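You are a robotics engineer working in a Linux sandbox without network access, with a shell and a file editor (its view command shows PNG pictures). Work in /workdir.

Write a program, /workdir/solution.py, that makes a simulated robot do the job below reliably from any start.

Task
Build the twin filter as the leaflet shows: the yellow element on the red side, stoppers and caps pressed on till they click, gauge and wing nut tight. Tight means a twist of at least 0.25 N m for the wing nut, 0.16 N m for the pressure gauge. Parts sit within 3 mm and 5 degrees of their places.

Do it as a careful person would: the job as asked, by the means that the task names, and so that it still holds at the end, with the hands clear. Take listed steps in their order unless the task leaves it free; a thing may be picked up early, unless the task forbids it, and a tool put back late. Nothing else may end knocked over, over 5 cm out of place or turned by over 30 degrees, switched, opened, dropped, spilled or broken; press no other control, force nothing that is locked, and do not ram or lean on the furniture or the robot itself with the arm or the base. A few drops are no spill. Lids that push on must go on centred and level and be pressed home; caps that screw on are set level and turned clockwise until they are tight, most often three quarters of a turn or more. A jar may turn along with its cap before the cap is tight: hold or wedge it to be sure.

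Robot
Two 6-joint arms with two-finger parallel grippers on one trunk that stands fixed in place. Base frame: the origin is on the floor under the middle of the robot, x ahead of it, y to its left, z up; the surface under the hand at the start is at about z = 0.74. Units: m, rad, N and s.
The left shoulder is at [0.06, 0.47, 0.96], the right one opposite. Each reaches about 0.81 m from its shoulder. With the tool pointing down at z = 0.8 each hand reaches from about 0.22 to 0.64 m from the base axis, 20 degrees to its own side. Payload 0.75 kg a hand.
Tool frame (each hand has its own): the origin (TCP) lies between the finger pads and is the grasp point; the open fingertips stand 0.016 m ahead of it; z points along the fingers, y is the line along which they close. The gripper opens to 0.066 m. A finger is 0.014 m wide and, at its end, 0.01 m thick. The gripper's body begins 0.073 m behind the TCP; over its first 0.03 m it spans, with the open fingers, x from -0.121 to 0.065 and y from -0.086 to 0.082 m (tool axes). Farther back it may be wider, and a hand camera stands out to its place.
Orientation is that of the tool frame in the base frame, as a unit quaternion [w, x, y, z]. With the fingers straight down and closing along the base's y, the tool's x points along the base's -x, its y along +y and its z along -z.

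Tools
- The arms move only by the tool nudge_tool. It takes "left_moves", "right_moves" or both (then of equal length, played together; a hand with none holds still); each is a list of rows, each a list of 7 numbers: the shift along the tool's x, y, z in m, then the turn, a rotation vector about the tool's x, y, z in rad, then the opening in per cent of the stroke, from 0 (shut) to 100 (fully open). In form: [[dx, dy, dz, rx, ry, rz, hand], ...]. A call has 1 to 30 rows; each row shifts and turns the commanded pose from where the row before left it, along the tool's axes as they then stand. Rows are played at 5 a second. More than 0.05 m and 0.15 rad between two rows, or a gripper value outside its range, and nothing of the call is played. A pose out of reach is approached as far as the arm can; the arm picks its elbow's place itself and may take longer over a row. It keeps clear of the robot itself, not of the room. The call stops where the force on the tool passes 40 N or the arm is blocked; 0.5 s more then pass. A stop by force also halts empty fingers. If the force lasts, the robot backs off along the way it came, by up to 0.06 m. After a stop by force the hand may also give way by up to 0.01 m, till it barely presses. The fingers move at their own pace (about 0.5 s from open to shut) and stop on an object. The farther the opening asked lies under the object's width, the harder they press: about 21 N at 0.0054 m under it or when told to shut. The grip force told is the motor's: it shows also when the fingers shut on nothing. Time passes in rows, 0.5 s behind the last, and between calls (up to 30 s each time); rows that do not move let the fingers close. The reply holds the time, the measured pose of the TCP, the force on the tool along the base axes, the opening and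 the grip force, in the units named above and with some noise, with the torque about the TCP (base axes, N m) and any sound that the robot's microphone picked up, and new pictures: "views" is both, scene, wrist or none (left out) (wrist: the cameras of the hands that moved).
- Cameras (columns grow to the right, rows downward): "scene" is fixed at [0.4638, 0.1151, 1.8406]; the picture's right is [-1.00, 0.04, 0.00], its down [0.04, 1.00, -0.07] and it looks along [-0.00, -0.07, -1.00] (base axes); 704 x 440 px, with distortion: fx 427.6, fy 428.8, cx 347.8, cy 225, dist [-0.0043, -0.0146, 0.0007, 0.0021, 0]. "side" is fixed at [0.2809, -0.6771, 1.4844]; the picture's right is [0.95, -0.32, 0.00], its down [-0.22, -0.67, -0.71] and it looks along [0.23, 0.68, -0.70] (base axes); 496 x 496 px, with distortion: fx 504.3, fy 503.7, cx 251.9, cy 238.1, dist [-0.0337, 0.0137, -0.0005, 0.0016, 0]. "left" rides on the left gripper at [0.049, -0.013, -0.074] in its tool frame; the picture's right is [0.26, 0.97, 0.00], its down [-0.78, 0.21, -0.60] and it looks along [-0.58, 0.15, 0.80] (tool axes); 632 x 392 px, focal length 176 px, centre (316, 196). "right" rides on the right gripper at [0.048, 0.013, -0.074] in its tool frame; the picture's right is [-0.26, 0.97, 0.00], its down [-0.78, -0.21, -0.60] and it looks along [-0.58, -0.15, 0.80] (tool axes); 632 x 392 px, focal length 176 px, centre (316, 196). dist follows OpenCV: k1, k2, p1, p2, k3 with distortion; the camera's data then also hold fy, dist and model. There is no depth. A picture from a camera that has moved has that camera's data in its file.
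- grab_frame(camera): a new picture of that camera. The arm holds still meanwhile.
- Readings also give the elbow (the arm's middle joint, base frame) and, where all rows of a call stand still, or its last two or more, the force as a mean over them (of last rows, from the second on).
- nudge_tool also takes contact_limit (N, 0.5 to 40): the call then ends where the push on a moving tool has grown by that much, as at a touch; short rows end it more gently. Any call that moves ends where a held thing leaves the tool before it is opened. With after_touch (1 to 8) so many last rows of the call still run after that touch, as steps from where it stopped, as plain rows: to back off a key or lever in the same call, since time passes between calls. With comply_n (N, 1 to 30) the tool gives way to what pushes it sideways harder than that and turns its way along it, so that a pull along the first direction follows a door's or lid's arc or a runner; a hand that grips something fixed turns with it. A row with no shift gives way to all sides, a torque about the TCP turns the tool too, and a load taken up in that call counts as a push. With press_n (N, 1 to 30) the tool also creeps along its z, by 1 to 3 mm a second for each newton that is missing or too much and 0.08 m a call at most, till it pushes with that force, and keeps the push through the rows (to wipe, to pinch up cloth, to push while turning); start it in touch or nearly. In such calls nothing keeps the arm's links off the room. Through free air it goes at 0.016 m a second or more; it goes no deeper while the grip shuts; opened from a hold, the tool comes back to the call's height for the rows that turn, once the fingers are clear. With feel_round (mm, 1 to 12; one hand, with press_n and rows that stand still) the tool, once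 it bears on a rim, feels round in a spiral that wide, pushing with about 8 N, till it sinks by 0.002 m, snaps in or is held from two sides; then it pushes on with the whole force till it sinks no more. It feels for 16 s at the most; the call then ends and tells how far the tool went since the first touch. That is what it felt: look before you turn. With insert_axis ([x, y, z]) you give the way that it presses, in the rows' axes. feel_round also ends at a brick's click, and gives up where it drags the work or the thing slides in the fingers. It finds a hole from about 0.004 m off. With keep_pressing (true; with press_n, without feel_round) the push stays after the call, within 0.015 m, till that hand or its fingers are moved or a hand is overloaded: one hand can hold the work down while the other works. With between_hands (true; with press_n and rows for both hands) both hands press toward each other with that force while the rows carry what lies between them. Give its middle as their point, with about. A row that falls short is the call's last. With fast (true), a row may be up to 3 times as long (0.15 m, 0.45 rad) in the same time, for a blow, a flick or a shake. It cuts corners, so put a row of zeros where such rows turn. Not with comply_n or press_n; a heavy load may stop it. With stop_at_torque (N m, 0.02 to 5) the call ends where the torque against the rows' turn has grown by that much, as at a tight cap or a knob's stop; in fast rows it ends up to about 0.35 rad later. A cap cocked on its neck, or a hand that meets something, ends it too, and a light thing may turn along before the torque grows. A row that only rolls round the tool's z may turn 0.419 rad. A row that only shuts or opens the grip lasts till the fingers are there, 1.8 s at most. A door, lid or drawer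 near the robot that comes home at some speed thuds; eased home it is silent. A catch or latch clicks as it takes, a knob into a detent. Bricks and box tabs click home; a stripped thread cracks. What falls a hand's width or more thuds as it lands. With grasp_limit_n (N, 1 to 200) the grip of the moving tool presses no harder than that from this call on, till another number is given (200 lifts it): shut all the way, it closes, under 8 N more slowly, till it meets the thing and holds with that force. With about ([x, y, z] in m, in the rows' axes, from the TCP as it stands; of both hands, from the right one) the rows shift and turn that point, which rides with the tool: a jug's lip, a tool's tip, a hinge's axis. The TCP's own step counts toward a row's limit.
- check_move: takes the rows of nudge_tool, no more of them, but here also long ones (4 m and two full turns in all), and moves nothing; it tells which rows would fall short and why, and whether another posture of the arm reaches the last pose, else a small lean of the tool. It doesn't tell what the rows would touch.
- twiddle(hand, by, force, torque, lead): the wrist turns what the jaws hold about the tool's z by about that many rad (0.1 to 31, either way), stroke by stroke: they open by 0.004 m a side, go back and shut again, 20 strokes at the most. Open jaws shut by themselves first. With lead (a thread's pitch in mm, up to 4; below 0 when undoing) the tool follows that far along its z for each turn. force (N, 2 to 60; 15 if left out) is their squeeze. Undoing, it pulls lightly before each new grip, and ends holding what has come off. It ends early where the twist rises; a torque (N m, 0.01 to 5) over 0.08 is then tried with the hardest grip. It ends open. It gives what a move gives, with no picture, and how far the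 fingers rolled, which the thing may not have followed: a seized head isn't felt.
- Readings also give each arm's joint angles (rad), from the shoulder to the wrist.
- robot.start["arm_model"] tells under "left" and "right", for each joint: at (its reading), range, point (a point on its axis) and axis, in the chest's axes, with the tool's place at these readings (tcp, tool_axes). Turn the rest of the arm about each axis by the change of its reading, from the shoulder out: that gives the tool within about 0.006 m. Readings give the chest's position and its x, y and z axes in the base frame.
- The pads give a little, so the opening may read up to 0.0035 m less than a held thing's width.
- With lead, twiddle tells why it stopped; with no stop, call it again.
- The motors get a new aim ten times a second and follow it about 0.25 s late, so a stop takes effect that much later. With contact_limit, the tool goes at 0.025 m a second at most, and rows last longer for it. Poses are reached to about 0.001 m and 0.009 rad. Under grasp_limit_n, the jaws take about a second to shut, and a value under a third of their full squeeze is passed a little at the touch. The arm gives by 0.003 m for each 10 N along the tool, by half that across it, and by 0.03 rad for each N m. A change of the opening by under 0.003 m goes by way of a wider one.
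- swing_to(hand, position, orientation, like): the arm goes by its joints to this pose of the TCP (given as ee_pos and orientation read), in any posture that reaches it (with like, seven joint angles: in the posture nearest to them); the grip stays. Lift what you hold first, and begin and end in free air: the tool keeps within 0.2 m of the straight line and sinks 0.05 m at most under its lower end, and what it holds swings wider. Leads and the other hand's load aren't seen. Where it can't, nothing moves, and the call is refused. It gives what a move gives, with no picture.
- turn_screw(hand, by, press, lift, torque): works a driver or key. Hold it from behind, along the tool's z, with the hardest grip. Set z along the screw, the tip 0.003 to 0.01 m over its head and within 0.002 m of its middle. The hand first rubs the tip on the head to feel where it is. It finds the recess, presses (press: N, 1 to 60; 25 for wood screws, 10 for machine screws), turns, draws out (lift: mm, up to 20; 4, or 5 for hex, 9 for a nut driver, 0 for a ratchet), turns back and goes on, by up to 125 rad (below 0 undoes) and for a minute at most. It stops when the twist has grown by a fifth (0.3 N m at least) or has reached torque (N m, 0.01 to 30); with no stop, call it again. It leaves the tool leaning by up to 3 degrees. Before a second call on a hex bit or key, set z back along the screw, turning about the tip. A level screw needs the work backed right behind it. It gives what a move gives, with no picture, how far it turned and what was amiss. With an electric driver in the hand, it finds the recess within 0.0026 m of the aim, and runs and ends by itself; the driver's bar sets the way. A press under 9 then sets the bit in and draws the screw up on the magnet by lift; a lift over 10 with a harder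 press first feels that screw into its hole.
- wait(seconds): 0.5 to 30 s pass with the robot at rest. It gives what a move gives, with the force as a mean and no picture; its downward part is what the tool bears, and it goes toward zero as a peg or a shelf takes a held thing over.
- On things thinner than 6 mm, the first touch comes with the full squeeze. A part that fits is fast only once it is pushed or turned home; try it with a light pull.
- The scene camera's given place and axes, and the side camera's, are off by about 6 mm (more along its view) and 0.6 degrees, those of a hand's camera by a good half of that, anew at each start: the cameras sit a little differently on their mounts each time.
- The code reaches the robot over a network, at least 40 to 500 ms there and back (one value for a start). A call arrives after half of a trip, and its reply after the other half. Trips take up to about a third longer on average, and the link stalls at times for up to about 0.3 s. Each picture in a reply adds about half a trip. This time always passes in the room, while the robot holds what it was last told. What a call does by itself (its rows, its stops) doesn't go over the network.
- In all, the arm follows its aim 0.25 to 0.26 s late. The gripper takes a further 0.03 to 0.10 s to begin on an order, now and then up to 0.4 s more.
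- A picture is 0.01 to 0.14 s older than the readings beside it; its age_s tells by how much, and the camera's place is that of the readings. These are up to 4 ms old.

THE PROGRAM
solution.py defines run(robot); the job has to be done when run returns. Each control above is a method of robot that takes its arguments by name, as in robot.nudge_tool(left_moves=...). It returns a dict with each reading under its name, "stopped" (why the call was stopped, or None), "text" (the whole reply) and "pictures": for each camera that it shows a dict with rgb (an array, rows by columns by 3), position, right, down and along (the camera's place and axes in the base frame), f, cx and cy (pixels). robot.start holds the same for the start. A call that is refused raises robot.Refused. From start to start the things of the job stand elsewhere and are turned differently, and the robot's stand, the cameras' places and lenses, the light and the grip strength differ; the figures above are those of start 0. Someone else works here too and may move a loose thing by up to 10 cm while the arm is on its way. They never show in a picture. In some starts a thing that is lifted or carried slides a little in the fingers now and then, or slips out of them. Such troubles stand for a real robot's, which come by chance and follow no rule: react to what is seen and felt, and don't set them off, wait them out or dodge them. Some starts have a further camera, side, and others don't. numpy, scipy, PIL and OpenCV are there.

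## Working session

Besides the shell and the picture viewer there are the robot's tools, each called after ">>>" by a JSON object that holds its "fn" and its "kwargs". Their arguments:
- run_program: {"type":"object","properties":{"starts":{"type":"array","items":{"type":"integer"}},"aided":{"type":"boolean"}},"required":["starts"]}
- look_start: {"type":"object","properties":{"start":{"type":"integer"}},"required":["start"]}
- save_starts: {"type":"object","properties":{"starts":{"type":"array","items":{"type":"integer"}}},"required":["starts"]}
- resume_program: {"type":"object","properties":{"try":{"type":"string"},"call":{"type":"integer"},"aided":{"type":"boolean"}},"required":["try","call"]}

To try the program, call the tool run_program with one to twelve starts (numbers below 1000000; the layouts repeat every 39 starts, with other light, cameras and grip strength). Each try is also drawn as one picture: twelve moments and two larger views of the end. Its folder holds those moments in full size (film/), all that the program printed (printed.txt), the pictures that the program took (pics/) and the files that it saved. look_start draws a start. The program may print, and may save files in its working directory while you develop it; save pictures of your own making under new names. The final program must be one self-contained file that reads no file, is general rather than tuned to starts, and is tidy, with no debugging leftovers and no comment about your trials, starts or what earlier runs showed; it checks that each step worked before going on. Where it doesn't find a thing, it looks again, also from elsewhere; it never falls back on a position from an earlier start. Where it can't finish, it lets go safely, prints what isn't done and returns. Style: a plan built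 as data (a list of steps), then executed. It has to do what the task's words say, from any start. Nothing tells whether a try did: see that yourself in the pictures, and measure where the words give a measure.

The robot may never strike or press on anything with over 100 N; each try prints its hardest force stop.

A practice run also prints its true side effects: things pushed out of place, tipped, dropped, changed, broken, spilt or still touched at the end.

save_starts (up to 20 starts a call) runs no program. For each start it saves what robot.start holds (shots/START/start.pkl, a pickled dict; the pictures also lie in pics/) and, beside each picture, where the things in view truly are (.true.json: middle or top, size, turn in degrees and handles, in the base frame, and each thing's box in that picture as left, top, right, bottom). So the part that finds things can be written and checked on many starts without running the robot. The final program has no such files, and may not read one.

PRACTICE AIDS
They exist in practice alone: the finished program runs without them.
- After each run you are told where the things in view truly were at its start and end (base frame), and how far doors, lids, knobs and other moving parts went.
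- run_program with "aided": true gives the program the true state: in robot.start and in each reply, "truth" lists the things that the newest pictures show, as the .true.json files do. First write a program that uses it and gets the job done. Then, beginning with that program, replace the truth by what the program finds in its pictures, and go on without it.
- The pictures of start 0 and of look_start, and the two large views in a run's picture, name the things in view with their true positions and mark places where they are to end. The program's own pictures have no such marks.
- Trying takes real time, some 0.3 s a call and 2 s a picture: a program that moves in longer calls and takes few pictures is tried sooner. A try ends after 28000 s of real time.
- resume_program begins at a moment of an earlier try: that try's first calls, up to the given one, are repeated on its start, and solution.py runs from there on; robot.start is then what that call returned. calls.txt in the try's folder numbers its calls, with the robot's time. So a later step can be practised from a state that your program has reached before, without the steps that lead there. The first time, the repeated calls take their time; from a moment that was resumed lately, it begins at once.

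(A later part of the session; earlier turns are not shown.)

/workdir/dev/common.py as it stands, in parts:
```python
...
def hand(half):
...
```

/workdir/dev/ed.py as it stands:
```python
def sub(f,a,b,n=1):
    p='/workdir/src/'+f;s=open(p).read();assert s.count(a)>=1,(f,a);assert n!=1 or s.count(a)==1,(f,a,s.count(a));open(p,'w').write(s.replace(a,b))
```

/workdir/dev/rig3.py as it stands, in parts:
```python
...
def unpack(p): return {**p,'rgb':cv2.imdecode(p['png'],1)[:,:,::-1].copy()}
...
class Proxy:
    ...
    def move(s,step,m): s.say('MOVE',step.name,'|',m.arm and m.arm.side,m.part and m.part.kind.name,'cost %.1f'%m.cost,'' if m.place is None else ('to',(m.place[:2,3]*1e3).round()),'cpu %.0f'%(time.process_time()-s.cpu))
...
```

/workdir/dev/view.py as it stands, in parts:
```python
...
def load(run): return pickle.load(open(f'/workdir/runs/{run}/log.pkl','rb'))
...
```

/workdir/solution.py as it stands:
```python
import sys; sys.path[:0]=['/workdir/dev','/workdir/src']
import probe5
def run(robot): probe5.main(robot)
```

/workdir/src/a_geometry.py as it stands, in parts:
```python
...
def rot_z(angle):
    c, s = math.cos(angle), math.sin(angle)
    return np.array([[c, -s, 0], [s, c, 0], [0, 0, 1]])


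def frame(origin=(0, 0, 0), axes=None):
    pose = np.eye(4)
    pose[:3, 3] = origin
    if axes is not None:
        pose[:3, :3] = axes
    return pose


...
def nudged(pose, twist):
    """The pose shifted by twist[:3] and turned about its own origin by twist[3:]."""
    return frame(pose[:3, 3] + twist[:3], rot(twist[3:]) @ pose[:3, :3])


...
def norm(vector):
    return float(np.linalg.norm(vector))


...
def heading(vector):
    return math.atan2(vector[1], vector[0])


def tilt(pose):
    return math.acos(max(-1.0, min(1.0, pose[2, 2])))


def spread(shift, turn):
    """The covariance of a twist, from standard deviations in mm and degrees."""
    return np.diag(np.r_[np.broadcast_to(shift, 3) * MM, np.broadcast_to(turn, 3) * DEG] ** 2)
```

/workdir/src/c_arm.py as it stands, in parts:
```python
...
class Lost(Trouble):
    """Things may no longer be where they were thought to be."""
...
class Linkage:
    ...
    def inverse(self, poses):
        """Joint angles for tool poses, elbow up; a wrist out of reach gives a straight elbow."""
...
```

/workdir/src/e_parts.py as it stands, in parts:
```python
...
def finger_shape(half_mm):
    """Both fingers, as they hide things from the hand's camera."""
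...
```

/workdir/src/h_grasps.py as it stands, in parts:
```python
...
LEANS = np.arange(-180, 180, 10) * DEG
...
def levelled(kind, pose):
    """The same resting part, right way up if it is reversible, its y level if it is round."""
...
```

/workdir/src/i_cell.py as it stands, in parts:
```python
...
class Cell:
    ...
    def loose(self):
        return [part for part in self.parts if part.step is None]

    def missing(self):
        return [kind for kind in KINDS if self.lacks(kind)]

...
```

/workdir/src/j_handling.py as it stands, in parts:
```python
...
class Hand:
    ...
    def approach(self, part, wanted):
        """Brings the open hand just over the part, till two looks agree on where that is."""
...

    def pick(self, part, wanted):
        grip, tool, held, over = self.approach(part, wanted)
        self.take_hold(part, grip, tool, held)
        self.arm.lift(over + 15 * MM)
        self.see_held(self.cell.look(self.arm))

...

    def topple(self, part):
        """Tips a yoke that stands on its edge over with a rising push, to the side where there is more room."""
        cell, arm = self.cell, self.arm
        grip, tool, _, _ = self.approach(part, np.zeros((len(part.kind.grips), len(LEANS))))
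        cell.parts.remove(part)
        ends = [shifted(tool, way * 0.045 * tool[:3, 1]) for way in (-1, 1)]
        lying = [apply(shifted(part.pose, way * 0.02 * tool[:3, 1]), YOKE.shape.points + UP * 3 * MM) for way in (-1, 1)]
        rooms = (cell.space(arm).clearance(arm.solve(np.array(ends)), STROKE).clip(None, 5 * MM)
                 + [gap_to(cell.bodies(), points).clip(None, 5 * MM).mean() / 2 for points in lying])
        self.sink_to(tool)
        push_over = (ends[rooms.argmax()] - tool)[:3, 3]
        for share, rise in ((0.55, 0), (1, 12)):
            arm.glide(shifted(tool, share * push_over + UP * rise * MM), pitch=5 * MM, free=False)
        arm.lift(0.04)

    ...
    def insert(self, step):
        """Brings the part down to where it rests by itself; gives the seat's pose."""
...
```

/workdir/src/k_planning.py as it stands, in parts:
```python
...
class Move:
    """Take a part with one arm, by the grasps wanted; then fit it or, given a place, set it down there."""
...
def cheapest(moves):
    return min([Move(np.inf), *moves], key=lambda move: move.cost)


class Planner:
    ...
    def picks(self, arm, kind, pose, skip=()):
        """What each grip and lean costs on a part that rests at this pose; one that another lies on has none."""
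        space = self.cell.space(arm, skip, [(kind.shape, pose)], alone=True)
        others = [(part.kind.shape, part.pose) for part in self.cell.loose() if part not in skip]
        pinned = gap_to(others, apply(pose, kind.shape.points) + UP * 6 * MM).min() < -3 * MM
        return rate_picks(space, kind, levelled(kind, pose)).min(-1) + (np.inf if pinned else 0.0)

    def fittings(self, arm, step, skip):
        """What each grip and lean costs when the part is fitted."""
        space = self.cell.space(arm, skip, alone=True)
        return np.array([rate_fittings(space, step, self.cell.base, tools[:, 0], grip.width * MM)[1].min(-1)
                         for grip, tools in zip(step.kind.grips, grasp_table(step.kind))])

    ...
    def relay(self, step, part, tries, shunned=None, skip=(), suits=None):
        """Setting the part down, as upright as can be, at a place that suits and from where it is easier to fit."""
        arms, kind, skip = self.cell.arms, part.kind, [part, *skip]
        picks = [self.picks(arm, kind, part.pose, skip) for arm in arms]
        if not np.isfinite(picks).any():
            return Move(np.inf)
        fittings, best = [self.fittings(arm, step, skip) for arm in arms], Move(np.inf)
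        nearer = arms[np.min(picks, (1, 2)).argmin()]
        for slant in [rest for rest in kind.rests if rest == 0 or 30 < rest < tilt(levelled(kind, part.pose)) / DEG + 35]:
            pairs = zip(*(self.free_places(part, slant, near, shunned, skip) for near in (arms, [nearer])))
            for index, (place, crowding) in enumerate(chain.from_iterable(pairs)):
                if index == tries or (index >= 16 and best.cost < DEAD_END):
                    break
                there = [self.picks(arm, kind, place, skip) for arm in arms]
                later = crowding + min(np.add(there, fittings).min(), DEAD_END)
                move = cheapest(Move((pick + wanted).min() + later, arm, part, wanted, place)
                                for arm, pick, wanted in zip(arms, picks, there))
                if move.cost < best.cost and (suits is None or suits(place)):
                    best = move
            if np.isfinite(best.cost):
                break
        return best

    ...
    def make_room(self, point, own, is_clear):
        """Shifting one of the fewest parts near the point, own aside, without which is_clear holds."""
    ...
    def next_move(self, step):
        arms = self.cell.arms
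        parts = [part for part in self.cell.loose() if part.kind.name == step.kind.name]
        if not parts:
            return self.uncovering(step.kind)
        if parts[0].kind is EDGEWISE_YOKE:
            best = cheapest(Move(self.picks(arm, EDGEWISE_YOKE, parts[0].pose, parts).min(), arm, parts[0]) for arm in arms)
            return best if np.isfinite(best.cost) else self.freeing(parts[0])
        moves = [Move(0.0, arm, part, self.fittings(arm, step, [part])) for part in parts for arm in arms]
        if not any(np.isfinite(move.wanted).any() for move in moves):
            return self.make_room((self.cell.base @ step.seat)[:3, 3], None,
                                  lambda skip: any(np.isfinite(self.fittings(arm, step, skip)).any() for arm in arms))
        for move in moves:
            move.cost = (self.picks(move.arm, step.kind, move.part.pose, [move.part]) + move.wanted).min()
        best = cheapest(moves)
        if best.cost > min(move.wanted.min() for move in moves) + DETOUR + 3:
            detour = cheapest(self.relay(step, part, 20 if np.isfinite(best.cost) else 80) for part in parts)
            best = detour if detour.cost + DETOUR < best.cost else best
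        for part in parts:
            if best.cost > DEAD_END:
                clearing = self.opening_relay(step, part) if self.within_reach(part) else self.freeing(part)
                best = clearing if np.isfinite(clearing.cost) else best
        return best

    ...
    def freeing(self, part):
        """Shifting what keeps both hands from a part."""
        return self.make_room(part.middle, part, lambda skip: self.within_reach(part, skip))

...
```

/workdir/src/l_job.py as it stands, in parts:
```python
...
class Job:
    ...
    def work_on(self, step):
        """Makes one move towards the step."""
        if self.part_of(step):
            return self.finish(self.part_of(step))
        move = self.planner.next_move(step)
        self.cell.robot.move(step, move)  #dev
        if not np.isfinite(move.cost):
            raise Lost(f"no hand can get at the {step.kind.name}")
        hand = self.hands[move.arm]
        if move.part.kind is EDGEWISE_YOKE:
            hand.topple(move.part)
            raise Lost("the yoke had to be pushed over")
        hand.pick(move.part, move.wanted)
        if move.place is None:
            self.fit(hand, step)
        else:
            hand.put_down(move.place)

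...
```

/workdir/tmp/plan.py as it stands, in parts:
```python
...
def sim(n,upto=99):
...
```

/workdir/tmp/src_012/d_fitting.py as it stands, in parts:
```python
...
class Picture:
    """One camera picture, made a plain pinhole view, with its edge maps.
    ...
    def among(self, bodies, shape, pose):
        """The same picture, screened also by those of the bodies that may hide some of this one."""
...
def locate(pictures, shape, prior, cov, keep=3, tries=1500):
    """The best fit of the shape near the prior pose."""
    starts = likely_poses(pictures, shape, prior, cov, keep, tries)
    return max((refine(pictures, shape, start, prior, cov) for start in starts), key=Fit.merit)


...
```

```bash
cd /workdir && cat > tmp/insp2.py <<'E'
import sys; sys.path[:0]=['/workdir/dev','/workdir/src']
from rig3 import *
D=pickle.load(open('tmp/insp.pkl','rb'));sh=RING.shape
for run,n,c,t,p,pp,ap,op,base,seat in D:
    pic=Picture(unpack(p));pic.pose=pp;pic.screens=[(finger_shape(round(op*500)),ap)]
    v=[pic.among([(BASE,seat@inverse(PLAN[3].seat))],sh,seat)]
    near=locate(v,sh,seat,spread(1,(1,1,.1)),2,500);far=locate(v,sh,seat,spread((3,3,6),(9,9,.1)))
    hung=max((locate(v,sh,nudged(seat,np.r_[UP*8.5*MM,rot_z(a)[:,0]*16*DEG]),spread((1.2,1.2,2),(5,5,.1)),1,300) for a in np.arange(8)*math.pi/4),key=lambda f:f.score)
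    f=lambda x:'%.2f/%d h%.0f t%.0f'%(x.score,x.count,(x.pose-seat)[2,3]*1e3,tilt(x.pose)/DEG)
    print(run[9:],n,'%4.1f %2d'%(c[2],t),'|',f(near),'|',f(far),'|',f(hung))
E
python tmp/insp2.py | sort -k4,4n
```

```text
1 158 -0.3  0 | 0.85/138 h1 t0 | 0.85/140 h1 t1 | 0.85/133 h2 t1
1 269 -0.3  0 | 0.77/129 h0 t1 | 0.74/98 h0 t1 | 0.77/129 h1 t1
14 248 -0.3  0 | 0.76/111 h1 t0 | 0.78/84 h1 t5 | 0.78/82 h1 t5
14 313 -0.3  0 | 0.87/115 h1 t0 | 0.87/123 h2 t2 | 0.87/118 h2 t4
16 189 -0.3  0 | 0.64/85 h-0 t0 | 0.64/85 h-0 t1 | 0.68/86 h-0 t7
16 268 -0.3  0 | 0.86/86 h-0 t0 | 0.85/102 h0 t2 | 0.87/84 h1 t19
20 138 -0.3  0 | 0.83/152 h4 t2 | 0.84/153 h4 t3 | 0.84/154 h4 t3
20 169 -0.3  0 | 0.75/144 h4 t3 | 0.78/146 h4 t6 | 0.78/145 h4 t5
20 211 -0.3  0 | 0.81/145 h4 t2 | 0.82/151 h4 t3 | 0.82/148 h4 t3
20 246 -0.3  0 | 0.83/149 h4 t2 | 0.84/149 h4 t4 | 0.84/150 h4 t3
20 281 -0.3  0 | 0.72/144 h4 t3 | 0.74/145 h4 t5 | 0.76/143 h4 t4
20 96 -0.3  0 | 0.80/86 h-0 t1 | 0.81/86 h-1 t3 | 0.80/88 h-0 t3
25 126 -0.3  0 | 0.87/86 h1 t0 | 0.87/86 h1 t2 | 0.84/88 h2 t17
25 155 -0.3  0 | 0.78/87 h0 t1 | 0.80/89 h0 t4 | 0.79/99 h1 t4
25 222 -0.3  0 | 0.67/92 h0 t2 | 0.79/73 h0 t7 | 0.79/78 h0 t7
25 295 -0.3  0 | 0.87/86 h1 t0 | 0.87/86 h1 t1 | 0.84/86 h2 t16
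29 246 -0.3  0 | 0.81/83 h0 t1 | 0.84/74 h-0 t6 | 0.81/87 h0 t2
29 321 -0.3  0 | 0.59/84 h0 t0 | 0.84/57 h-0 t7 | 0.84/55 h-0 t7
6 103 -0.3  0 | 0.86/140 h1 t0 | 0.85/141 h1 t1 | 0.85/133 h2 t2
6 190 -0.3  0 | 0.71/87 h0 t1 | 0.74/87 h0 t5 | 0.74/90 h0 t5
6 274 -0.3  0 | 0.72/104 h0 t0 | 0.78/69 h-0 t6 | 0.78/71 h0 t7
6 322 -0.3  0 | 0.46/112 h1 t0 | 0.78/159 h10 t10 | 0.79/161 h10 t10
6 356 -0.3  0 | 0.86/86 h5 t0 | 0.88/86 h6 t0 | 0.86/91 h6 t3
6 400 -0.3  0 | 0.59/80 h-1 t1 | 0.62/75 h-1 t5 | 0.64/159 h11 t14
6 473 -0.3  0 | 0.53/83 h-1 t1 | 0.66/186 h11 t12 | 0.66/186 h11 t12
14 135  6.7 10 | 0.59/133 h1 t1 | 0.81/152 h8 t8 | 0.84/122 h8 t6
6 146  6.7 10 | 0.51/94 h1 t1 | 0.75/123 h6 t11 | 0.75/124 h6 t11
14 91  7.7 11 | 0.52/98 h1 t0 | 0.75/141 h8 t11 | 0.75/140 h8 t11
1 127  7.7 12 | 0.54/110 h3 t1 | 0.75/151 h7 t14 | 0.75/150 h7 t14
14 172  7.7 12 | 0.46/75 h-2 t0 | 0.84/109 h8 t13 | 0.83/113 h9 t15
16 103  7.7 12 | 0.48/97 h1 t2 | 0.70/124 h8 t12 | 0.71/124 h8 t12
29 98  7.7 12 | 0.56/110 h5 t3 | 0.72/122 h7 t11 | 0.72/122 h7 t11
16 342  6.7 13 | 0.48/146 h2 t1 | 0.78/127 h6 t10 | 0.80/121 h6 t10
29 207  8.7 13 | 0.60/133 h2 t1 | 0.80/158 h8 t12 | 0.81/183 h8 t10
20 314  8.7 14 | 0.41/96 h-0 t1 | 0.61/186 h13 t14 | 0.61/186 h13 t14
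25 95  8.7 14 | 0.42/91 h-1 t1 | 0.82/106 h8 t11 | 0.79/128 h9 t7
1 235  8.7 15 | 0.52/102 h1 t1 | 0.73/162 h9 t15 | 0.74/161 h9 t15
14 213  8.7 15 | 0.44/77 h-1 t0 | 0.75/144 h9 t1 | 0.77/140 h10 t15
25 399  8.7 15 | 0.50/101 h1 t0 | 0.72/160 h9 t16 | 0.72/160 h9 t16
29 167  8.7 15 | 0.62/129 h2 t1 | 0.78/166 h8 t13 | 0.79/164 h8 t13
25 189  8.7 16 | 0.47/111 h2 t1 | 0.73/160 h9 t17 | 0.74/158 h9 t17
29 131  8.7 16 | 0.54/114 h1 t1 | 0.79/157 h8 t18 | 0.80/149 h8 t18
1 193  8.7 17 | 0.42/86 h-0 t3 | 0.76/142 h9 t17 | 0.77/141 h9 t16
14 279  8.7 17 | 0.47/90 h0 t1 | 0.71/160 h9 t17 | 0.71/161 h9 t17
1 344  8.7 18 | 0.58/85 h-3 t2 | 0.76/159 h9 t18 | 0.76/160 h9 t18
1 416  8.7 18 | 0.83/86 h8 t1 | 0.77/134 h9 t4 | 0.84/94 h9 t2
1 477  8.7 18 | 0.51/71 h0 t1 | 0.72/165 h9 t19 | 0.72/165 h9 t19
14 383  8.7 18 | 0.46/106 h1 t1 | 0.73/168 h10 t18 | 0.73/165 h9 t18
16 146  8.7 18 | 0.53/135 h1 t0 | 0.77/168 h8 t16 | 0.77/162 h8 t16
16 225  8.7 18 | 0.58/108 h4 t0 | 0.80/141 h8 t11 | 0.80/151 h8 t12
29 284  8.7 18 | 0.35/110 h2 t2 | 0.68/131 h8 t17 | 0.69/131 h9 t17
1 309  8.7 19 | 0.63/137 h2 t0 | 0.77/200 h9 t17 | 0.78/196 h9 t17
16 307  9.7 19 | 0.55/70 h-1 t2 | 0.73/163 h9 t20 | 0.73/163 h9 t20
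16 462  8.7 19 | 0.40/112 h1 t1 | 0.69/144 h9 t19 | 0.69/144 h9 t19
16 421  9.7 20 | 0.55/149 h2 t0 | 0.71/185 h9 t18 | 0.74/191 h8 t21
20 355  9.7 20 | 0.45/139 h1 t0 | 0.49/171 h10 t9 | 0.49/172 h10 t10
25 261  8.7 20 | 0.42/83 h-0 t3 | 0.68/145 h9 t19 | 0.69/141 h9 t19
25 329  9.7 20 | 0.38/111 h1 t1 | 0.71/140 h9 t20 | 0.71/140 h10 t20
25 366  9.7 20 | 0.37/65 h-0 t1 | 0.73/136 h10 t20 | 0.73/135 h10 t20
29 397  9.7 20 | 0.48/59 h0 t2 | 0.71/157 h9 t19 | 0.71/156 h9 t19
29 434  9.7 20 | 0.52/62 h-2 t1 | 0.72/149 h9 t19 | 0.72/149 h9 t19
6 233  9.7 20 | 0.34/102 h1 t1 | 0.71/136 h9 t20 | 0.71/137 h9 t20
1 381  9.7 21 | 0.53/89 h-0 t0 | 0.72/191 h11 t10 | 0.73/189 h11 t19
14 344  9.7 21 | 0.27/77 h-1 t0 | 0.73/140 h10 t21 | 0.73/140 h10 t21
14 424  9.7 21 | 0.48/80 h-1 t2 | 0.77/164 h11 t20 | 0.77/164 h11 t20
16 374  9.7 22 | 0.35/79 h0 t3 | 0.69/147 h9 t22 | 0.69/148 h9 t22
20 399  9.7 22 | 0.47/97 h-0 t1 | 0.55/157 h9 t8 | 0.56/137 h6 t8
29 358 10.7 22 | 0.50/122 h1 t1 | 0.74/175 h10 t24 | 0.75/174 h10 t24
```

```bash
cd /workdir && python - <<'E'
import sys; sys.path.insert(0,'dev')
from ed import sub
sub('j_handling.py','''    def pick(self, part, wanted):
        grip, tool, held, over = self.approach(part, wanted)
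        self.take_hold''','''    def pick(self, part, grip, tool, held, over):
        self.take_hold''')
sub('j_handling.py','''    def topple(self, part):
''','''    def topple(self, part, tool):
''')
sub('j_handling.py','''        grip, tool, _, _ = self.approach(part, np.zeros((len(part.kind.grips), len(LEANS))))
''','')
sub('k_planning.py','''            best = cheapest(Move(self.picks(arm, EDGEWISE_YOKE, parts[0].pose, parts).min(), arm, parts[0]) for arm in arms)
            return best if np.isfinite(best.cost) else self.freeing(parts[0])
''','''            picks = {arm: self.picks(arm, EDGEWISE_YOKE, parts[0].pose, parts) for arm in arms}
            best = cheapest(Move(costs.min(), arm, parts[0], np.zeros_like(costs)) for arm, costs in picks.items())
            return best if np.isfinite(best.cost) else self.freeing(parts[0])
''')
sub('k_planning.py','''        arms = self.cell.arms
        parts = [part for part in self.cell.loose() if part.kind.name == step.kind.name]
''','''        arms, seat = self.cell.arms, (self.cell.base @ step.seat)[:3, 3]
        parts = [part for part in self.cell.loose() if part.kind.name == step.kind.name]
        parts = [part for part in parts if norm((part.middle - seat)[:2]) < 0.045] or parts
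''')
sub('k_planning.py','''            return self.make_room((self.cell.base @ step.seat)[:3, 3], None,
                                  lambda skip: any(np.isfinite(self.fittings(arm, step, skip)).any() for arm in arms))
''','''            return self.make_room(seat, None, lambda skip: np.isfinite([self.fittings(arm, step, skip) for arm in arms]).any())
''')
sub('k_planning.py','''        for slant in [rest for rest in kind.rests if rest == 0 or 30 < rest < tilt(levelled(kind, part.pose)) / DEG + 35]:
''','''        steepest = tilt(levelled(kind, part.pose)) / DEG + 35
        for slant in [rest for rest in kind.rests if rest == 0 or 30 < rest < steepest]:
''')
sub('l_job.py','''        hand = self.hands[move.arm]
        if move.part.kind is EDGEWISE_YOKE:
            hand.topple(move.part)
            raise Lost("the yoke had to be pushed over")
        hand.pick(move.part, move.wanted)
        if move.place is None:
''','''        hand, part = self.hands[move.arm], move.part
        grip, tool, held, over = hand.approach(part, move.wanted)
        if part.kind is EDGEWISE_YOKE:
            hand.topple(part, tool)
            raise Lost("the yoke had to be pushed over")
        if step.way == "lay" and self.cell.adopt(part, step):
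            return
        hand.pick(part, grip, tool, held, over)
        if move.place is None:
''')
sub('i_cell.py','''    def missing(self):
''','''    def adopt(self, part, step):
        """Counts a part that has dropped into the step's place as laid there; tells whether it has."""
        on_seat = inverse(self.base @ step.seat) @ levelled(part.kind, part.pose)
        if part.kind is step.kind and norm(on_seat[:3, 3]) < 3 * MM and tilt(on_seat) < 5 * DEG:
            part.step, part.on_base, part.done = step, step.seat @ frame(axes=rot_z(heading(on_seat[:3, 0]))), True
        return part.done

    def missing(self):
''')
E
python dev/names.py; cat dev/build.py dev/stub.py; (python tmp/plan.py $(seq 0 2 38) > tmp/p0.txt 2>&1 & python tmp/plan.py $(seq 1 2 37) > tmp/p1.txt 2>&1; wait); sort -n tmp/p0.txt tmp/p1.txt
```

```text
unused []
"""joins src/*.py into one file; python dev/build.py [target]"""
import glob,re,sys
HEAD='''"""Builds the twin filter with two arms.

PLAN lists the leaflet's steps. The program calibrates both hand cameras on the filter base, finds
the parts by fitting their edges to its pictures and works through the plan. Each part is lined up
under the hand's camera and checked by sight, sound or twist; after any trouble the hands are
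cleared, the table is looked over again and the step is planned anew.
"""
'''
text='\n\n'.join(''.join(l for l in open(f) if not l.rstrip().endswith('#dev')).strip('\n')+'\n' for f in sorted(glob.glob('/workdir/src/*.py')))
text=HEAD+text
assert '#dev' not in text and 'robot.say' not in text
compile(text,'solution.py','exec')
open(sys.argv[1] if sys.argv[1:] else '/workdir/solution.py','w').write(text)
print(len(text.splitlines()),'lines, longest',max(map(len,text.splitlines())))
import sys; sys.path[:0]=['/workdir/dev','/workdir/src']
import rig3
def run(robot): rig3.main(robot)
0 10s r4 [BLOCK tube l 3] l4 r3 l1 l1 l1 l1 l1 l2 l1 r6 r1 r2 r2 r4
1 11s l4 l1 r2 l1 l2 l0 l0 l1 l1 l0 l1 [lid r 4] l1 r2 r3 l2
2 6s l3 r3 r1 l1 r2 l0 l1 l1 l3 l0 r1 r1 r1 r1 r4
3 8s r3 r2 r3 l2 [ring l 8] r1 l1 l4 l1 r1 l1 r4 r1 r1 r1 r3
4 7s r2 r1 r1 l5 l1 l1 l0 l1 l1 r1 l1 r1 r1 r1 r1
5 10s r4 r1 r2 l1 l3 l1 r2 l1 l1 r1 l2 r1 r1 r9 r3
6 6s r4 r2 r1 l1 l6 l1 l2 l1 r1 l1 r1 r2 r1 r1 r3
7 13s r3 l1 r1 r3 [BLOCK element r 2] r4 r1 l5 l1 l2 r1 l5 r1 r2 r1 r1
8 11s r3 r1 r1 l1 [ring l 5] r1 l1 l2 l1 l2 r1 r2 r1 r1 r9 r1
9 24s r3 [BLOCK yoke r 2] r1 r1 l2 [ring l 5] r1 [BLOCK tube r 2] r2 r0 r1 [stopper l 3] r1 r1 r1 r1 r1 r1 r1
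10 8s l3 r2 r1 l1 l3 l1 l1 l0 l1 r1 r1 r1 r1 r1 l1
11 8s r3 r3 l2 l1 [ring l 6] r2 l1 l2 l1 l1 l1 r3 r1 r1 r1 r2
12 7s r5 l1 r1 l1 l1 l0 l1 l1 l2 l0 l1 l3 r1 r3 r5
13 8s r3 r1 r1 l1 [ring l 5] r1 l1 l2 l1 l2 r1 r1 r1 r1 r1 r1
14 8s r3 l4 r2 l1 l6 l1 l2 l0 l1 r1 r2 r1 r1 r1 r1
15 8s r3 r1 r1 l1 [ring l 5] r1 l1 l2 l1 l1 r1 r2 r1 r1 r2 r1
16 21s r3 r2 r1 l1 [BLOCK tube r 2] [ring l 6] r2 r1 l2 l1 l2 r1 r0 r1 r1 r1 r1
17 6s r4 r2 r4 l1 r1 l0 l1 l1 l1 l1 r1 r1 r1 r3 r3
18 7s r4 r1 r2 l1 l6 l1 l2 l0 l1 l1 r2 r1 r2 r3 r2
19 8s r4 r2 l3 l1 [ring l 5] r1 l1 r1 l1 r1 l1 r2 r2 r2 r1 r4
20 7s r6 l1 l2 l1 l1 l1 l0 l1 l1 r1 l2 r1 l2 r3 l2
21 8s r3 r1 r1 l1 [ring l 6] r1 l1 l3 l1 r1 r1 r1 r1 r1 r1 r2
22 13s r4 l3 r1 l2 [BLOCK tube l 3] [ring l 6] r1 l1 l2 l1 l1 l1 r1 r2 r1 r1 l3
23 6s r4 l2 r2 l1 l2 l1 l1 l1 l1 l0 l1 r1 r2 r1 r3
24 10s r2 r1 r1 [ring l 5] r1 l4 r1 l1 r1 l1 r1 r1 r1 r1 topple0 r1 r1
25 8s r4 r2 r2 l1 l2 l1 l1 l0 l1 l1 r1 r2 r1 r1 l1
26 7s l3 l1 r1 l1 l1 l1 l1 l0 l1 l0 r1 r1 r3 r1 r2
27 18s r3 [BLOCK yoke l 10] [BLOCK tube l 3] l3 r1 l1 l2 l1 l1 l0 l1 l1 l1 r1 r2 l1 l2
28 15s r3 [BLOCK tube r 3] r3 r1 l1 [ring l 6] r2 l1 r1 l1 l2 l1 r1 r1 r1 r1 r3
29 14s r4 [BLOCK tube r 2] r4 r1 l1 l6 l1 l2 l1 r1 l1 r1 r1 r1 r1 r5
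30 15s r3 [BLOCK tube r 2] r2 r1 l2 [ring l 6] r1 r3 r2 l1 l3 r1 r2 r1 r1 r3 r1
31 7s r2 r1 r1 r1 l2 r1 l1 r0 r2 r1 r1 r1 r1 r1 r1
32 7s r3 r2 r1 l1 r5 l1 r1 r1 l2 r1 r2 r1 r1 r1 r3
33 6s r6 r2 l1 l1 l1 l1 l1 l1 l1 l1 l2 r1 r1 r1 r2
34 7s r3 r1 r1 l1 [ring l 6] r1 l1 l2 l1 r1 l1 r1 r1 r1 r2 r2
35 10s r3 r2 r3 l1 [ring l 5] r1 r4 r2 l1 FAIL(green stopper) r2 l2 r1 r1 r1 r3
36 5s r3 r2 r4 l1 r1 l1 l2 l1 l1 l1 l2 r2 r1 r2 r4
37 22s r3 r3 [BLOCK yoke r 2] r1 l2 [ring l 6] r1 r0 [element l 3] r0 r1 [stopper l 4] r0 r0 r1 r1 r1 r1 r1
38 7s l4 r3 r1 l1 l2 l1 l1 l1 l1 l1 r1 l1 r2 r1 r4
```

```bash
cd /workdir && cat > tmp/dbg.py <<'E'
import sys; sys.path[:0]=['/workdir/tmp']
from plan import *
cell,pl=sim(35,8)
st=PLAN[8]
for p in cell.loose():
    print(p.kind.name,(p.middle*1e3).round(),'tilt %.0f'%(tilt(p.pose)/DEG),[round(pl.picks(a,p.kind,p.pose,[p]).min(),1) for a in cell.arms],[round(pl.picks(a,p.kind,p.pose,cell.loose()).min(),1) for a in cell.arms])
print([pl.fittings(a,st,[]).min() for a in cell.arms],cell.base[:2,3],[ (T[:2,3].round(3)) for _,T in cell.fixtures])
E
python tmp/dbg.py; grep "MOVE.*stopper\|found green" runs/013_start35/log.txt | cut -c1-150
```

```text
35 5s r3 r2 r3 l1 [ring l 5] r1 r4 r2 l1
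polished tube [640.  84. 798.] tilt 0 [np.float64(1.2), np.float64(inf)] [np.float64(1.2), np.float64(inf)]
tube lid [ 511. -225.  756.] tilt 0 [np.float64(inf), np.float64(0.6)] [np.float64(inf), np.float64(0.5)]
polished tube [ 562. -138.  798.] tilt 0 [np.float64(inf), np.float64(0.7)] [np.float64(inf), np.float64(0.7)]
tube lid [ 559. -363.  756.] tilt 0 [np.float64(inf), np.float64(0.5)] [np.float64(inf), np.float64(0.5)]
blue yoke [ 432. -292.  765.] tilt 0 [np.float64(inf), np.float64(0.5)] [np.float64(inf), np.float64(0.5)]
green stopper [443. 181. 754.] tilt 0 [np.float64(inf), np.float64(inf)] [np.float64(inf), np.float64(inf)]
wing nut [ 279. -333.  754.] tilt 0 [np.float64(inf), np.float64(0.6)] [np.float64(inf), np.float64(0.6)]
[np.float64(0.6492856866799044), np.float64(0.14130190265705803)] [ 0.43 -0.01] [array([ 0.73, -0.06]), array([0.42, 0.13]), array([ 0.44, -0.13])]
[59 190s]   found green stopper 1.07 [557. 184. 752.] tilt 1 true-est [-0.  1.  1.] tilt 0
[59 190s]   found green stopper 1.06 [447. 179. 753.] tilt 1 true-est [-1.  1. -0.] tilt 0
[636 1216s] MOVE press a stopper into the yellow element | left green stopper cost 0.7  cpu 72
[665 1268s] MOVE press a stopper into the white element | left green stopper cost 1.7  cpu 75
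[684 1325s]   found green stopper 1.13 [580. 232. 754.] tilt 1 true-est [-0.  1. -1.] tilt 0
[684 1325s] MOVE press a stopper into the white element | left green stopper cost 1.6  cpu 84
```

```bash
cd /workdir && cp dev/stub.py solution.py && python dev/build.py tmp/built.py; df -h /workdir | tail -1
```

```text
2409 lines, longest 129
/dev/vda        252G  6.8G   75G   9% /
```

>>> {"fn": "run_program", "kwargs": {"starts": [48,76,63,68,55,44,46,47]}}

```text
start 48: the program ran to its end; ended at 2275 s after 1179 calls; force stops 0; side effects: none; picture: runs/016_start48/film.png
truly, at the start (base frame, m): filter base middle [0.383, -0.133, 0.832], turned -90.0 degrees; seal ring middle [0.28, 0.126, 0.748], turned -154.0 degrees; yellow filter element middle [0.594, -0.017, 0.777], turned -87.0 degrees; polished tube middle [0.524, -0.016, 0.797], turned -125.0 degrees; tube lid middle [0.534, -0.493, 0.755], turned 21.0 degrees; seal ring middle [0.245, 0.223, 0.742], turned 18.0 degrees; white filter element middle [0.261, -0.042, 0.777], turned 39.0 degrees; polished tube middle [0.566, -0.158, 0.797], turned -109.0 degrees; tube lid middle [0.678, -0.424, 0.755], turned 1.0 degrees; blue yoke middle [0.546, -0.355, 0.757], turned 104.0 degrees; green stopper middle [0.224, -0.145, 0.753], turned -180.0 degrees; red port cap middle [0.544, -0.297, 0.749], turned -63.0 degrees; green stopper middle [0.524, 0.167, 0.753], turned -129.0 degrees; blue port cap middle [0.297, -0.543, 0.749], turned 157.0 degrees; wing nut middle [0.22, -0.36, 0.753], turned -101.0 degrees; pressure gauge middle [0.494, -0.19, 0.757], turned 93.0 degrees
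truly, at the end (base frame, m): filter base middle [0.383, -0.132, 0.832], turned -91.0 degrees; seal ring middle [0.401, -0.074, 0.772], turned -57.0 degrees; yellow filter element middle [0.401, -0.075, 0.824], turned -163.0 degrees; polished tube middle [0.402, -0.074, 0.832], turned -81.0 degrees; tube lid middle [0.402, -0.075, 0.897], turned 56.0 degrees; seal ring middle [0.4, -0.191, 0.772], turned 7.0 degrees; white filter element middle [0.4, -0.191, 0.824], turned 38.0 degrees; polished tube middle [0.401, -0.19, 0.832], turned -94.0 degrees; tube lid middle [0.401, -0.19, 0.897], turned 48.0 degrees; blue yoke middle [0.401, -0.133, 0.908], turned -90.0 degrees; green stopper middle [0.401, -0.075, 0.865], turned 46.0 degrees; red port cap middle [0.348, -0.05, 0.782], turned -46.0 degrees; green stopper middle [0.4, -0.191, 0.865], turned -74.0 degrees; blue port cap middle [0.346, -0.214, 0.782], turned -149.0 degrees; wing nut middle [0.401, -0.132, 0.927], turned -77.0 degrees; pressure gauge middle [0.347, -0.132, 0.792], turned 33.0 degrees
Trying again: the blue port cap does not go on.
The twin filter is built.

start 76: the program ran to its end; ended at 2816 s after 1374 calls; force stops 0; side effects: none; picture: runs/016_start76/film.png
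truly, at the start (base frame, m): filter base middle [0.408, -0.166, 0.832], turned -91.0 degrees; seal ring middle [0.444, 0.228, 0.742], turned 115.0 degrees; yellow filter element middle [0.295, -0.19, 0.777], turned -16.0 degrees; polished tube middle [0.55, -0.146, 0.797], turned 21.0 degrees; tube lid middle [0.648, -0.363, 0.755], turned -10.0 degrees; seal ring middle [0.574, 0.079, 0.742], turned 98.0 degrees; white filter element middle [0.388, 0.303, 0.777], turned -108.0 degrees; polished tube middle [0.49, -0.391, 0.797], turned -77.0 degrees; tube lid middle [0.4, -0.599, 0.755], turned -74.0 degrees; blue yoke middle [0.59, -0.272, 0.76], turned -10.0 degrees; green stopper middle [0.459, 0.015, 0.753], turned 115.0 degrees; red port cap middle [0.642, -0.177, 0.749], turned 23.0 degrees; green stopper middle [0.548, 0.148, 0.753], turned 88.0 degrees; blue port cap middle [0.562, -0.258, 0.749], turned -178.0 degrees; wing nut middle [0.292, -0.494, 0.756], turned 165.0 degrees; pressure gauge middle [0.631, -0.455, 0.757], turned -174.0 degrees
truly, at the end (base frame, m): filter base middle [0.353, -0.207, 0.832], turned -84.0 degrees; seal ring middle [0.366, -0.147, 0.772], turned -18.0 degrees; yellow filter element middle [0.366, -0.147, 0.824], turned 5.0 degrees; polished tube middle [0.366, -0.147, 0.832], turned 57.0 degrees; tube lid middle [0.378, -0.262, 0.897], turned 11.0 degrees; seal ring middle [0.377, -0.263, 0.772], turned 27.0 degrees; white filter element middle [0.377, -0.263, 0.824], turned -65.0 degrees; polished tube middle [0.377, -0.262, 0.832], turned 32.0 degrees; tube lid middle [0.366, -0.147, 0.897], turned -10.0 degrees; blue yoke middle [0.372, -0.205, 0.908], turned 96.0 degrees; green stopper middle [0.366, -0.147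, 0.865], turned 92.0 degrees; red port cap middle [0.31, -0.129, 0.782], turned -84.0 degrees; green stopper middle [0.377, -0.263, 0.865], turned 76.0 degrees; blue port cap middle [0.326, -0.292, 0.782], turned 144.0 degrees; wing nut middle [0.371, -0.205, 0.927], turned -134.0 degrees; pressure gauge middle [0.318, -0.21, 0.792], turned 162.0 degrees
Trying again: the right arm was stopped: stopped in row 12 (right hand): the held thing left the tool; the commanded pose is now the measured one.
Trying again: no polished tube is in sight.
Trying again: the base is not where it was.
Trying again: the right arm cannot reach that far.
Trying again: the right arm cannot reach that far.
The twin filter is built.

start 63: the program ran to its end; ended at 2363 s after 1251 calls; force stops 0; side effects: none; picture: runs/016_start63/film.png
truly, at the start (base frame, m): filter base middle [0.338, -0.153, 0.832], turned 59.0 degrees; seal ring middle [0.567, 0.005, 0.742], turned 109.0 degrees; yellow filter element middle [0.497, -0.025, 0.777], turned 7.0 degrees; polished tube middle [0.602, -0.111, 0.797], turned -160.0 degrees; tube lid middle [0.638, -0.47, 0.755], turned -51.0 degrees; seal ring middle [0.479, 0.161, 0.742], turned -147.0 degrees; white filter element middle [0.395, 0.245, 0.777], turned 104.0 degrees; polished tube middle [0.606, -0.222, 0.797], turned -23.0 degrees; tube lid middle [0.517, -0.49, 0.755], turned -79.0 degrees; blue yoke middle [0.535, -0.349, 0.753], turned 95.0 degrees; green stopper middle [0.328, 0.05, 0.763], turned 9.0 degrees; red port cap middle [0.565, -0.348, 0.749], turned 158.0 degrees; green stopper middle [0.335, 0.226, 0.753], turned -133.0 degrees; blue port cap middle [0.466, -0.43, 0.749], turned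 92.0 degrees; wing nut middle [0.384, -0.573, 0.753], turned 73.0 degrees; pressure gauge middle [0.278, -0.438, 0.766], turned 77.0 degrees
truly, at the end (base frame, m): filter base middle [0.336, -0.159, 0.832], turned 58.0 degrees; seal ring middle [0.352, -0.1, 0.772], turned 122.0 degrees; yellow filter element middle [0.291, -0.198, 0.824], turned 78.0 degrees; polished tube middle [0.352, -0.1, 0.832], turned 123.0 degrees; tube lid middle [0.353, -0.1, 0.897], turned 7.0 degrees; seal ring middle [0.291, -0.198, 0.772], turned 31.0 degrees; white filter element middle [0.352, -0.1, 0.824], turned 162.0 degrees; polished tube middle [0.29, -0.199, 0.832], turned 21.0 degrees; tube lid middle [0.291, -0.198, 0.897], turned -33.0 degrees; blue yoke middle [0.322, -0.15, 0.908], turned 58.0 degrees; green stopper middle [0.291, -0.198, 0.865], turned 53.0 degrees; red port cap middle [0.323, -0.248, 0.782], turned -171.0 degrees; green stopper middle [0.352, -0.1, 0.865], turned 106.0 degrees; blue port cap middle [0.411, -0.109, 0.782], turned 135.0 degrees; wing nut middle [0.321, -0.149, 0.927], turned 105.0 degrees; pressure gauge middle [0.367, -0.178, 0.792], turned 94.0 degrees
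Trying again: the tube lid seems to have moved.
Trying again: the seal ring does not go on.
Trying again: the green stopper cannot be fitted as it is held.
Trying again: the yoke had to be pushed over.
The twin filter is built.

start 68: the program crashed; ended at 2792 s after 1217 calls; force stops 5, the hardest at 40 N; side effects: fu nut on the floor; picture: runs/016_start68/film.png
truly, at the start (base frame, m): filter base middle [0.398, 0.015, 0.832], turned -89.0 degrees; seal ring middle [0.575, 0.318, 0.742], turned -31.0 degrees; yellow filter element middle [0.594, 0.166, 0.777], turned 46.0 degrees; polished tube middle [0.56, 0.084, 0.797], turned -113.0 degrees; tube lid middle [0.533, -0.177, 0.755], turned -68.0 degrees; seal ring middle [0.348, 0.385, 0.742], turned -139.0 degrees; white filter element middle [0.499, 0.239, 0.777], turned -47.0 degrees; polished tube middle [0.528, -0.039, 0.797], turned -152.0 degrees; tube lid middle [0.537, -0.387, 0.755], turned 10.0 degrees; blue yoke middle [0.389, -0.358, 0.755], turned -78.0 degrees; green stopper middle [0.524, 0.173, 0.753], turned 150.0 degrees; red port cap middle [0.612, -0.017, 0.749], turned -108.0 degrees; green stopper middle [0.279, -0.046, 0.753], turned -106.0 degrees; blue port cap middle [0.617, -0.221, 0.749], turned 139.0 degrees; wing nut middle [0.312, -0.405, 0.749], turned 171.0 degrees; pressure gauge middle [0.516, -0.271, 0.757], turned -71.0 degrees
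truly, at the end (base frame, m): filter base middle [0.396, 0.015, 0.832], turned -88.0 degrees; seal ring middle [0.412, 0.073, 0.772], turned -76.0 degrees; yellow filter element middle [0.412, 0.073, 0.824], turned 18.0 degrees; polished tube middle [0.412, 0.073, 0.832], turned -126.0 degrees; tube lid middle [0.416, -0.043, 0.897], turned -45.0 degrees; seal ring middle [0.415, -0.042, 0.772], turned -106.0 degrees; white filter element middle [0.416, -0.043, 0.824], turned 76.0 degrees; polished tube middle [0.415, -0.042, 0.832], turned -150.0 degrees; tube lid middle [0.413, 0.073, 0.897], turned -19.0 degrees; blue yoke middle [0.414, 0.015, 0.908], turned 92.0 degrees; green stopper middle [0.412, 0.073, 0.865], turned 136.0 degrees; red port cap middle [0.357, 0.096, 0.782], turned -120.0 degrees; green stopper middle [0.416, -0.043, 0.865], turned -120.0 degrees; blue port cap middle [0.362, -0.068, 0.782], turned -145.0 degrees; wing nut middle [0.133, -0.73, 0.009], turned -166.0 degrees; pressure gauge middle [0.36, 0.014, 0.792], turned -145.0 degrees
arm was stopped: stopped in row 3 (right hand): the force on the tool passed its limit at 40 N (the readings are from after the stop); the commanded pose is now the measured one.
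Trying again: the right arm was stopped: stopped in row 3 (right hand): the force on the tool passed its limit at 40 N (the readings are from after the stop); the commanded pose is now the measured one.
Trying again: the right arm was stopped: stopped in row 3 (right hand): the force on the tool passed its limit at 40 N (the readings are from after the stop); the commanded pose is now the measured one.
Trying again: the right arm was stopped: stopped in row 1 (right hand): the force on the tool passed its limit at 40 N (the readings are from after the stop); the commanded pose is now the measured one.
Trying again: no wing nut is in sight.
Trying again: no wing nut is in sight.
Trying again: no wing nut is in sight.
Trying again: no wing nut is in sight.
Trying again: no wing nut is in sight.
Trying again: no wing nut is in sight.
Traceback (most recent call last):
  File "/workdir/src/l_job.py", line 161, in run
    self.work_on(step)
    ~~~~~~~~~~~~^^^^^^
  File "/workdir/src/l_job.py", line 94, in work_on
    move = self.planner.next_move(step)
  File "/workdir/src/k_planning.py", line 116, in next_move
    return self.uncovering(step.kind)
           ~~~~~~~~~~~~~~~^^^^^^^^^^^
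  File "/workdir/src/k_planning.py", line 159, in uncovering
    raise Lost(f"no {kind.name} is in sight")
c_arm.Lost: no wing nut is in sight

During handling of the above exception, another exception occurred:

Traceback (most recent call last):
  File "solution.py", line 3, in run
    def run(robot): rig3.main(robot)
                    ~~~~~~~~~^^^^^^^
  File "/workdir/dev/rig3.py", line 120, in main
    try: l_job.run(P)
         ~~~~~~~~~^^^
  File "/workdir/src/l_job.py", line 174, in run
    job.run()
    ~~~~~~~^^
  File "/workdir/src/l_job.py", line 165, in run
    cell.robot.say('TROUBLE', trouble)  #dev
    ~~~~~~~~~~~~~~^^^^^^^^^^^^^^^^^^^^
  File "/workdir/dev/rig3.py", line 68, in say
    if s.troubles==s.most: s.troubles+=1;raise RuntimeError('too many troubles')
                                         ^^^^^^^^^^^^^^^^^^^^^^^^^^^^^^^^^^^^^^^
RuntimeError: too many troubles

start 55: the program ran to its end; ended at 2093 s after 1170 calls; force stops 0; side effects: none; picture: runs/016_start55/film.png
truly, at the start (base frame, m): filter base middle [0.364, -0.034, 0.832], turned -101.0 degrees; seal ring middle [0.428, 0.311, 0.748], turned 100.0 degrees; yellow filter element middle [0.529, -0.11, 0.777], turned 93.0 degrees; polished tube middle [0.52, -0.04, 0.797], turned -43.0 degrees; tube lid middle [0.509, -0.31, 0.755], turned -136.0 degrees; seal ring middle [0.541, 0.138, 0.742], turned -158.0 degrees; white filter element middle [0.578, 0.317, 0.777], turned -59.0 degrees; polished tube middle [0.63, -0.366, 0.797], turned 90.0 degrees; tube lid middle [0.597, -0.267, 0.755], turned 166.0 degrees; blue yoke middle [0.554, -0.194, 0.746], turned 178.0 degrees; green stopper middle [0.301, 0.331, 0.753], turned 179.0 degrees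; red port cap middle [0.615, -0.122, 0.749], turned 62.0 degrees; green stopper middle [0.6, 0.21, 0.753], turned 92.0 degrees; blue port cap middle [0.444, -0.445, 0.749], turned 178.0 degrees; wing nut middle [0.365, -0.458, 0.753], turned 148.0 degrees; pressure gauge middle [0.398, -0.316, 0.766], turned 116.0 degrees
truly, at the end (base frame, m): filter base middle [0.363, -0.029, 0.832], turned -100.0 degrees; seal ring middle [0.391, 0.025, 0.772], turned -32.0 degrees; yellow filter element middle [0.391, 0.026, 0.824], turned 122.0 degrees; polished tube middle [0.372, -0.089, 0.832], turned -37.0 degrees; tube lid middle [0.391, 0.025, 0.897], turned -71.0 degrees; seal ring middle [0.372, -0.089, 0.772], turned -66.0 degrees; white filter element middle [0.371, -0.089, 0.824], turned 22.0 degrees; polished tube middle [0.391, 0.026, 0.832], turned 162.0 degrees; tube lid middle [0.372, -0.089, 0.897], turned -157.0 degrees; blue yoke middle [0.381, -0.033, 0.908], turned -100.0 degrees; green stopper middle [0.391, 0.026, 0.865], turned -176.0 degrees; red port cap middle [0.342, 0.058, 0.782], turned 98.0 degrees; green stopper middle [0.371, -0.089, 0.865], turned 55.0 degrees; blue port cap middle [0.314, -0.104, 0.782], turned -105.0 degrees; wing nut middle [0.381, -0.032, 0.927], turned 107.0 degrees; pressure gauge middle [0.328, -0.023, 0.792], turned -64.0 degrees
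Trying again: the right arm was stopped: stopped in row 3 (right hand): the held thing left the tool; the commanded pose is now the measured one.
The twin filter is built.

start 44: the program ran to its end; ended at 2288 s after 1206 calls; force stops 0; side effects: none; picture: runs/016_start44/film.png
truly, at the start (base frame, m): filter base middle [0.43, -0.016, 0.832], turned -6.0 degrees; seal ring middle [0.279, 0.391, 0.748], turned 46.0 degrees; yellow filter element middle [0.49, 0.228, 0.777], turned 128.0 degrees; polished tube middle [0.586, 0.123, 0.797], turned 149.0 degrees; tube lid middle [0.513, -0.147, 0.755], turned 11.0 degrees; seal ring middle [0.382, 0.203, 0.748], turned 17.0 degrees; white filter element middle [0.254, 0.04, 0.777], turned 44.0 degrees; polished tube middle [0.472, -0.227, 0.797], turned -96.0 degrees; tube lid middle [0.631, -0.263, 0.755], turned -77.0 degrees; blue yoke middle [0.231, -0.307, 0.746], turned 88.0 degrees; green stopper middle [0.575, 0.306, 0.753], turned -126.0 degrees; red port cap middle [0.585, -0.14, 0.749], turned -51.0 degrees; green stopper middle [0.443, 0.377, 0.753], turned 31.0 degrees; blue port cap middle [0.642, -0.186, 0.749], turned -145.0 degrees; wing nut middle [0.372, -0.352, 0.753], turned -121.0 degrees; pressure gauge middle [0.361, -0.145, 0.766], turned 116.0 degrees
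truly, at the end (base frame, m): filter base middle [0.428, -0.027, 0.832], turned -11.0 degrees; seal ring middle [0.489, -0.02, 0.772], turned -159.0 degrees; polished tube middle [0.489, -0.02, 0.832], turned 166.0 degrees; tube lid middle [0.375, 0.003, 0.897], turned 30.0 degrees; seal ring middle [0.375, 0.002, 0.772], turned 17.0 degrees; white filter element middle [0.489, -0.02, 0.824], turned 93.0 degrees; polished tube middle [0.375, 0.002, 0.832], turned -62.0 degrees; tube lid middle [0.489, -0.02, 0.897], turned -58.0 degrees; blue yoke middle [0.433, -0.01, 0.908], turned -11.0 degrees; green stopper middle [0.489, -0.02, 0.865], turned 118.0 degrees; red port cap middle [0.341, -0.047, 0.782], turned -72.0 degrees; green stopper middle [0.375, 0.001, 0.865], turned 3.0 degrees; blue port cap middle [0.502, -0.078, 0.782], turned -94.0 degrees; wing nut middle [0.432, -0.009, 0.927], turned 104.0 degrees; pressure gauge middle [0.421, -0.062, 0.792], turned 46.0 degrees
The twin filter is built.

start 46: the program ran to its end; ended at 2128 s after 1188 calls; force stops 0; side effects: none; picture: runs/016_start46/film.png
truly, at the start (base frame, m): filter base middle [0.401, -0.085, 0.832], turned -90.0 degrees; seal ring middle [0.548, -0.016, 0.742], turned 67.0 degrees; yellow filter element middle [0.526, -0.121, 0.777], turned 135.0 degrees; polished tube middle [0.58, 0.129, 0.797], turned 84.0 degrees; tube lid middle [0.542, -0.368, 0.755], turned -93.0 degrees; seal ring middle [0.636, -0.072, 0.742], turned -147.0 degrees; white filter element middle [0.452, 0.317, 0.777], turned 149.0 degrees; polished tube middle [0.535, -0.218, 0.797], turned 123.0 degrees; tube lid middle [0.711, -0.403, 0.755], turned -154.0 degrees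; blue yoke middle [0.4, -0.261, 0.755], turned -13.0 degrees; green stopper middle [0.506, 0.211, 0.753], turned -153.0 degrees; red port cap middle [0.486, 0.067, 0.749], turned -2.0 degrees; green stopper middle [0.359, 0.171, 0.762], turned -33.0 degrees; blue port cap middle [0.543, -0.475, 0.749], turned 108.0 degrees; wing nut middle [0.397, -0.369, 0.762], turned -121.0 degrees; pressure gauge middle [0.286, -0.366, 0.757], turned -141.0 degrees
truly, at the end (base frame, m): filter base middle [0.405, -0.08, 0.832], turned -91.0 degrees; seal ring middle [0.425, -0.022, 0.772], turned -9.0 degrees; yellow filter element middle [0.424, -0.022, 0.824], turned 164.0 degrees; polished tube middle [0.422, -0.138, 0.832], turned 54.0 degrees; tube lid middle [0.425, -0.022, 0.897], turned -80.0 degrees; seal ring middle [0.423, -0.138, 0.772], turned -64.0 degrees; white filter element middle [0.422, -0.139, 0.824], turned -119.0 degrees; polished tube middle [0.425, -0.022, 0.832], turned 172.0 degrees; tube lid middle [0.422, -0.138, 0.897], turned -67.0 degrees; blue yoke middle [0.424, -0.08, 0.908], turned -91.0 degrees; green stopper middle [0.424, -0.022, 0.865], turned 126.0 degrees; red port cap middle [0.371, 0.003, 0.782], turned -62.0 degrees; green stopper middle [0.422, -0.139, 0.865], turned -83.0 degrees; blue port cap middle [0.368, -0.161, 0.782], turned 122.0 degrees; wing nut middle [0.423, -0.081, 0.927], turned -72.0 degrees; pressure gauge middle [0.369, -0.079, 0.792], turned 37.0 degrees
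Trying again: the green stopper cannot be fitted as it is held.
Trying again: the jaws did not close on the green stopper.
The twin filter is built.

start 47: the program ran to its end; ended at 2034 s after 1138 calls; force stops 0; side effects: none; picture: runs/016_start47/film.png
truly, at the start (base frame, m): filter base middle [0.375, -0.032, 0.832], turned -93.0 degrees; seal ring middle [0.497, 0.234, 0.742], turned 10.0 degrees; yellow filter element middle [0.578, 0.162, 0.777], turned 105.0 degrees; polished tube middle [0.544, 0.008, 0.797], turned 17.0 degrees; tube lid middle [0.561, -0.25, 0.755], turned -107.0 degrees; seal ring middle [0.227, 0.101, 0.742], turned 44.0 degrees; white filter element middle [0.431, 0.142, 0.777], turned -177.0 degrees; polished tube middle [0.508, -0.151, 0.797], turned 71.0 degrees; tube lid middle [0.658, -0.337, 0.755], turned -74.0 degrees; blue yoke middle [0.24, -0.367, 0.746], turned -87.0 degrees; green stopper middle [0.3, 0.313, 0.753], turned -60.0 degrees; red port cap middle [0.236, -0.163, 0.749], turned 29.0 degrees; green stopper middle [0.514, 0.12, 0.753], turned -62.0 degrees; blue port cap middle [0.456, -0.345, 0.749], turned -101.0 degrees; wing nut middle [0.565, -0.455, 0.753], turned 146.0 degrees; pressure gauge middle [0.522, -0.341, 0.757], turned 76.0 degrees
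truly, at the end (base frame, m): filter base middle [0.374, -0.028, 0.832], turned -93.0 degrees; seal ring middle [0.396, 0.029, 0.772], turned -21.0 degrees; yellow filter element middle [0.395, 0.029, 0.824], turned 86.0 degrees; polished tube middle [0.389, -0.087, 0.832], turned 70.0 degrees; tube lid middle [0.396, 0.028, 0.897], turned -111.0 degrees; seal ring middle [0.389, -0.087, 0.772], turned -33.0 degrees; white filter element middle [0.389, -0.087, 0.824], turned -72.0 degrees; polished tube middle [0.396, 0.029, 0.832], turned 113.0 degrees; tube lid middle [0.389, -0.087, 0.897], turned -29.0 degrees; blue yoke middle [0.393, -0.03, 0.908], turned -93.0 degrees; green stopper middle [0.395, 0.029, 0.865], turned -82.0 degrees; red port cap middle [0.343, 0.056, 0.782], turned -75.0 degrees; green stopper middle [0.389, -0.087, 0.865], turned -91.0 degrees; blue port cap middle [0.333, -0.108, 0.782], turned -29.0 degrees; wing nut middle [0.392, -0.029, 0.927], turned -170.0 degrees; pressure gauge middle [0.338, -0.026, 0.792], turned -3.0 degrees
The twin filter is built.
```

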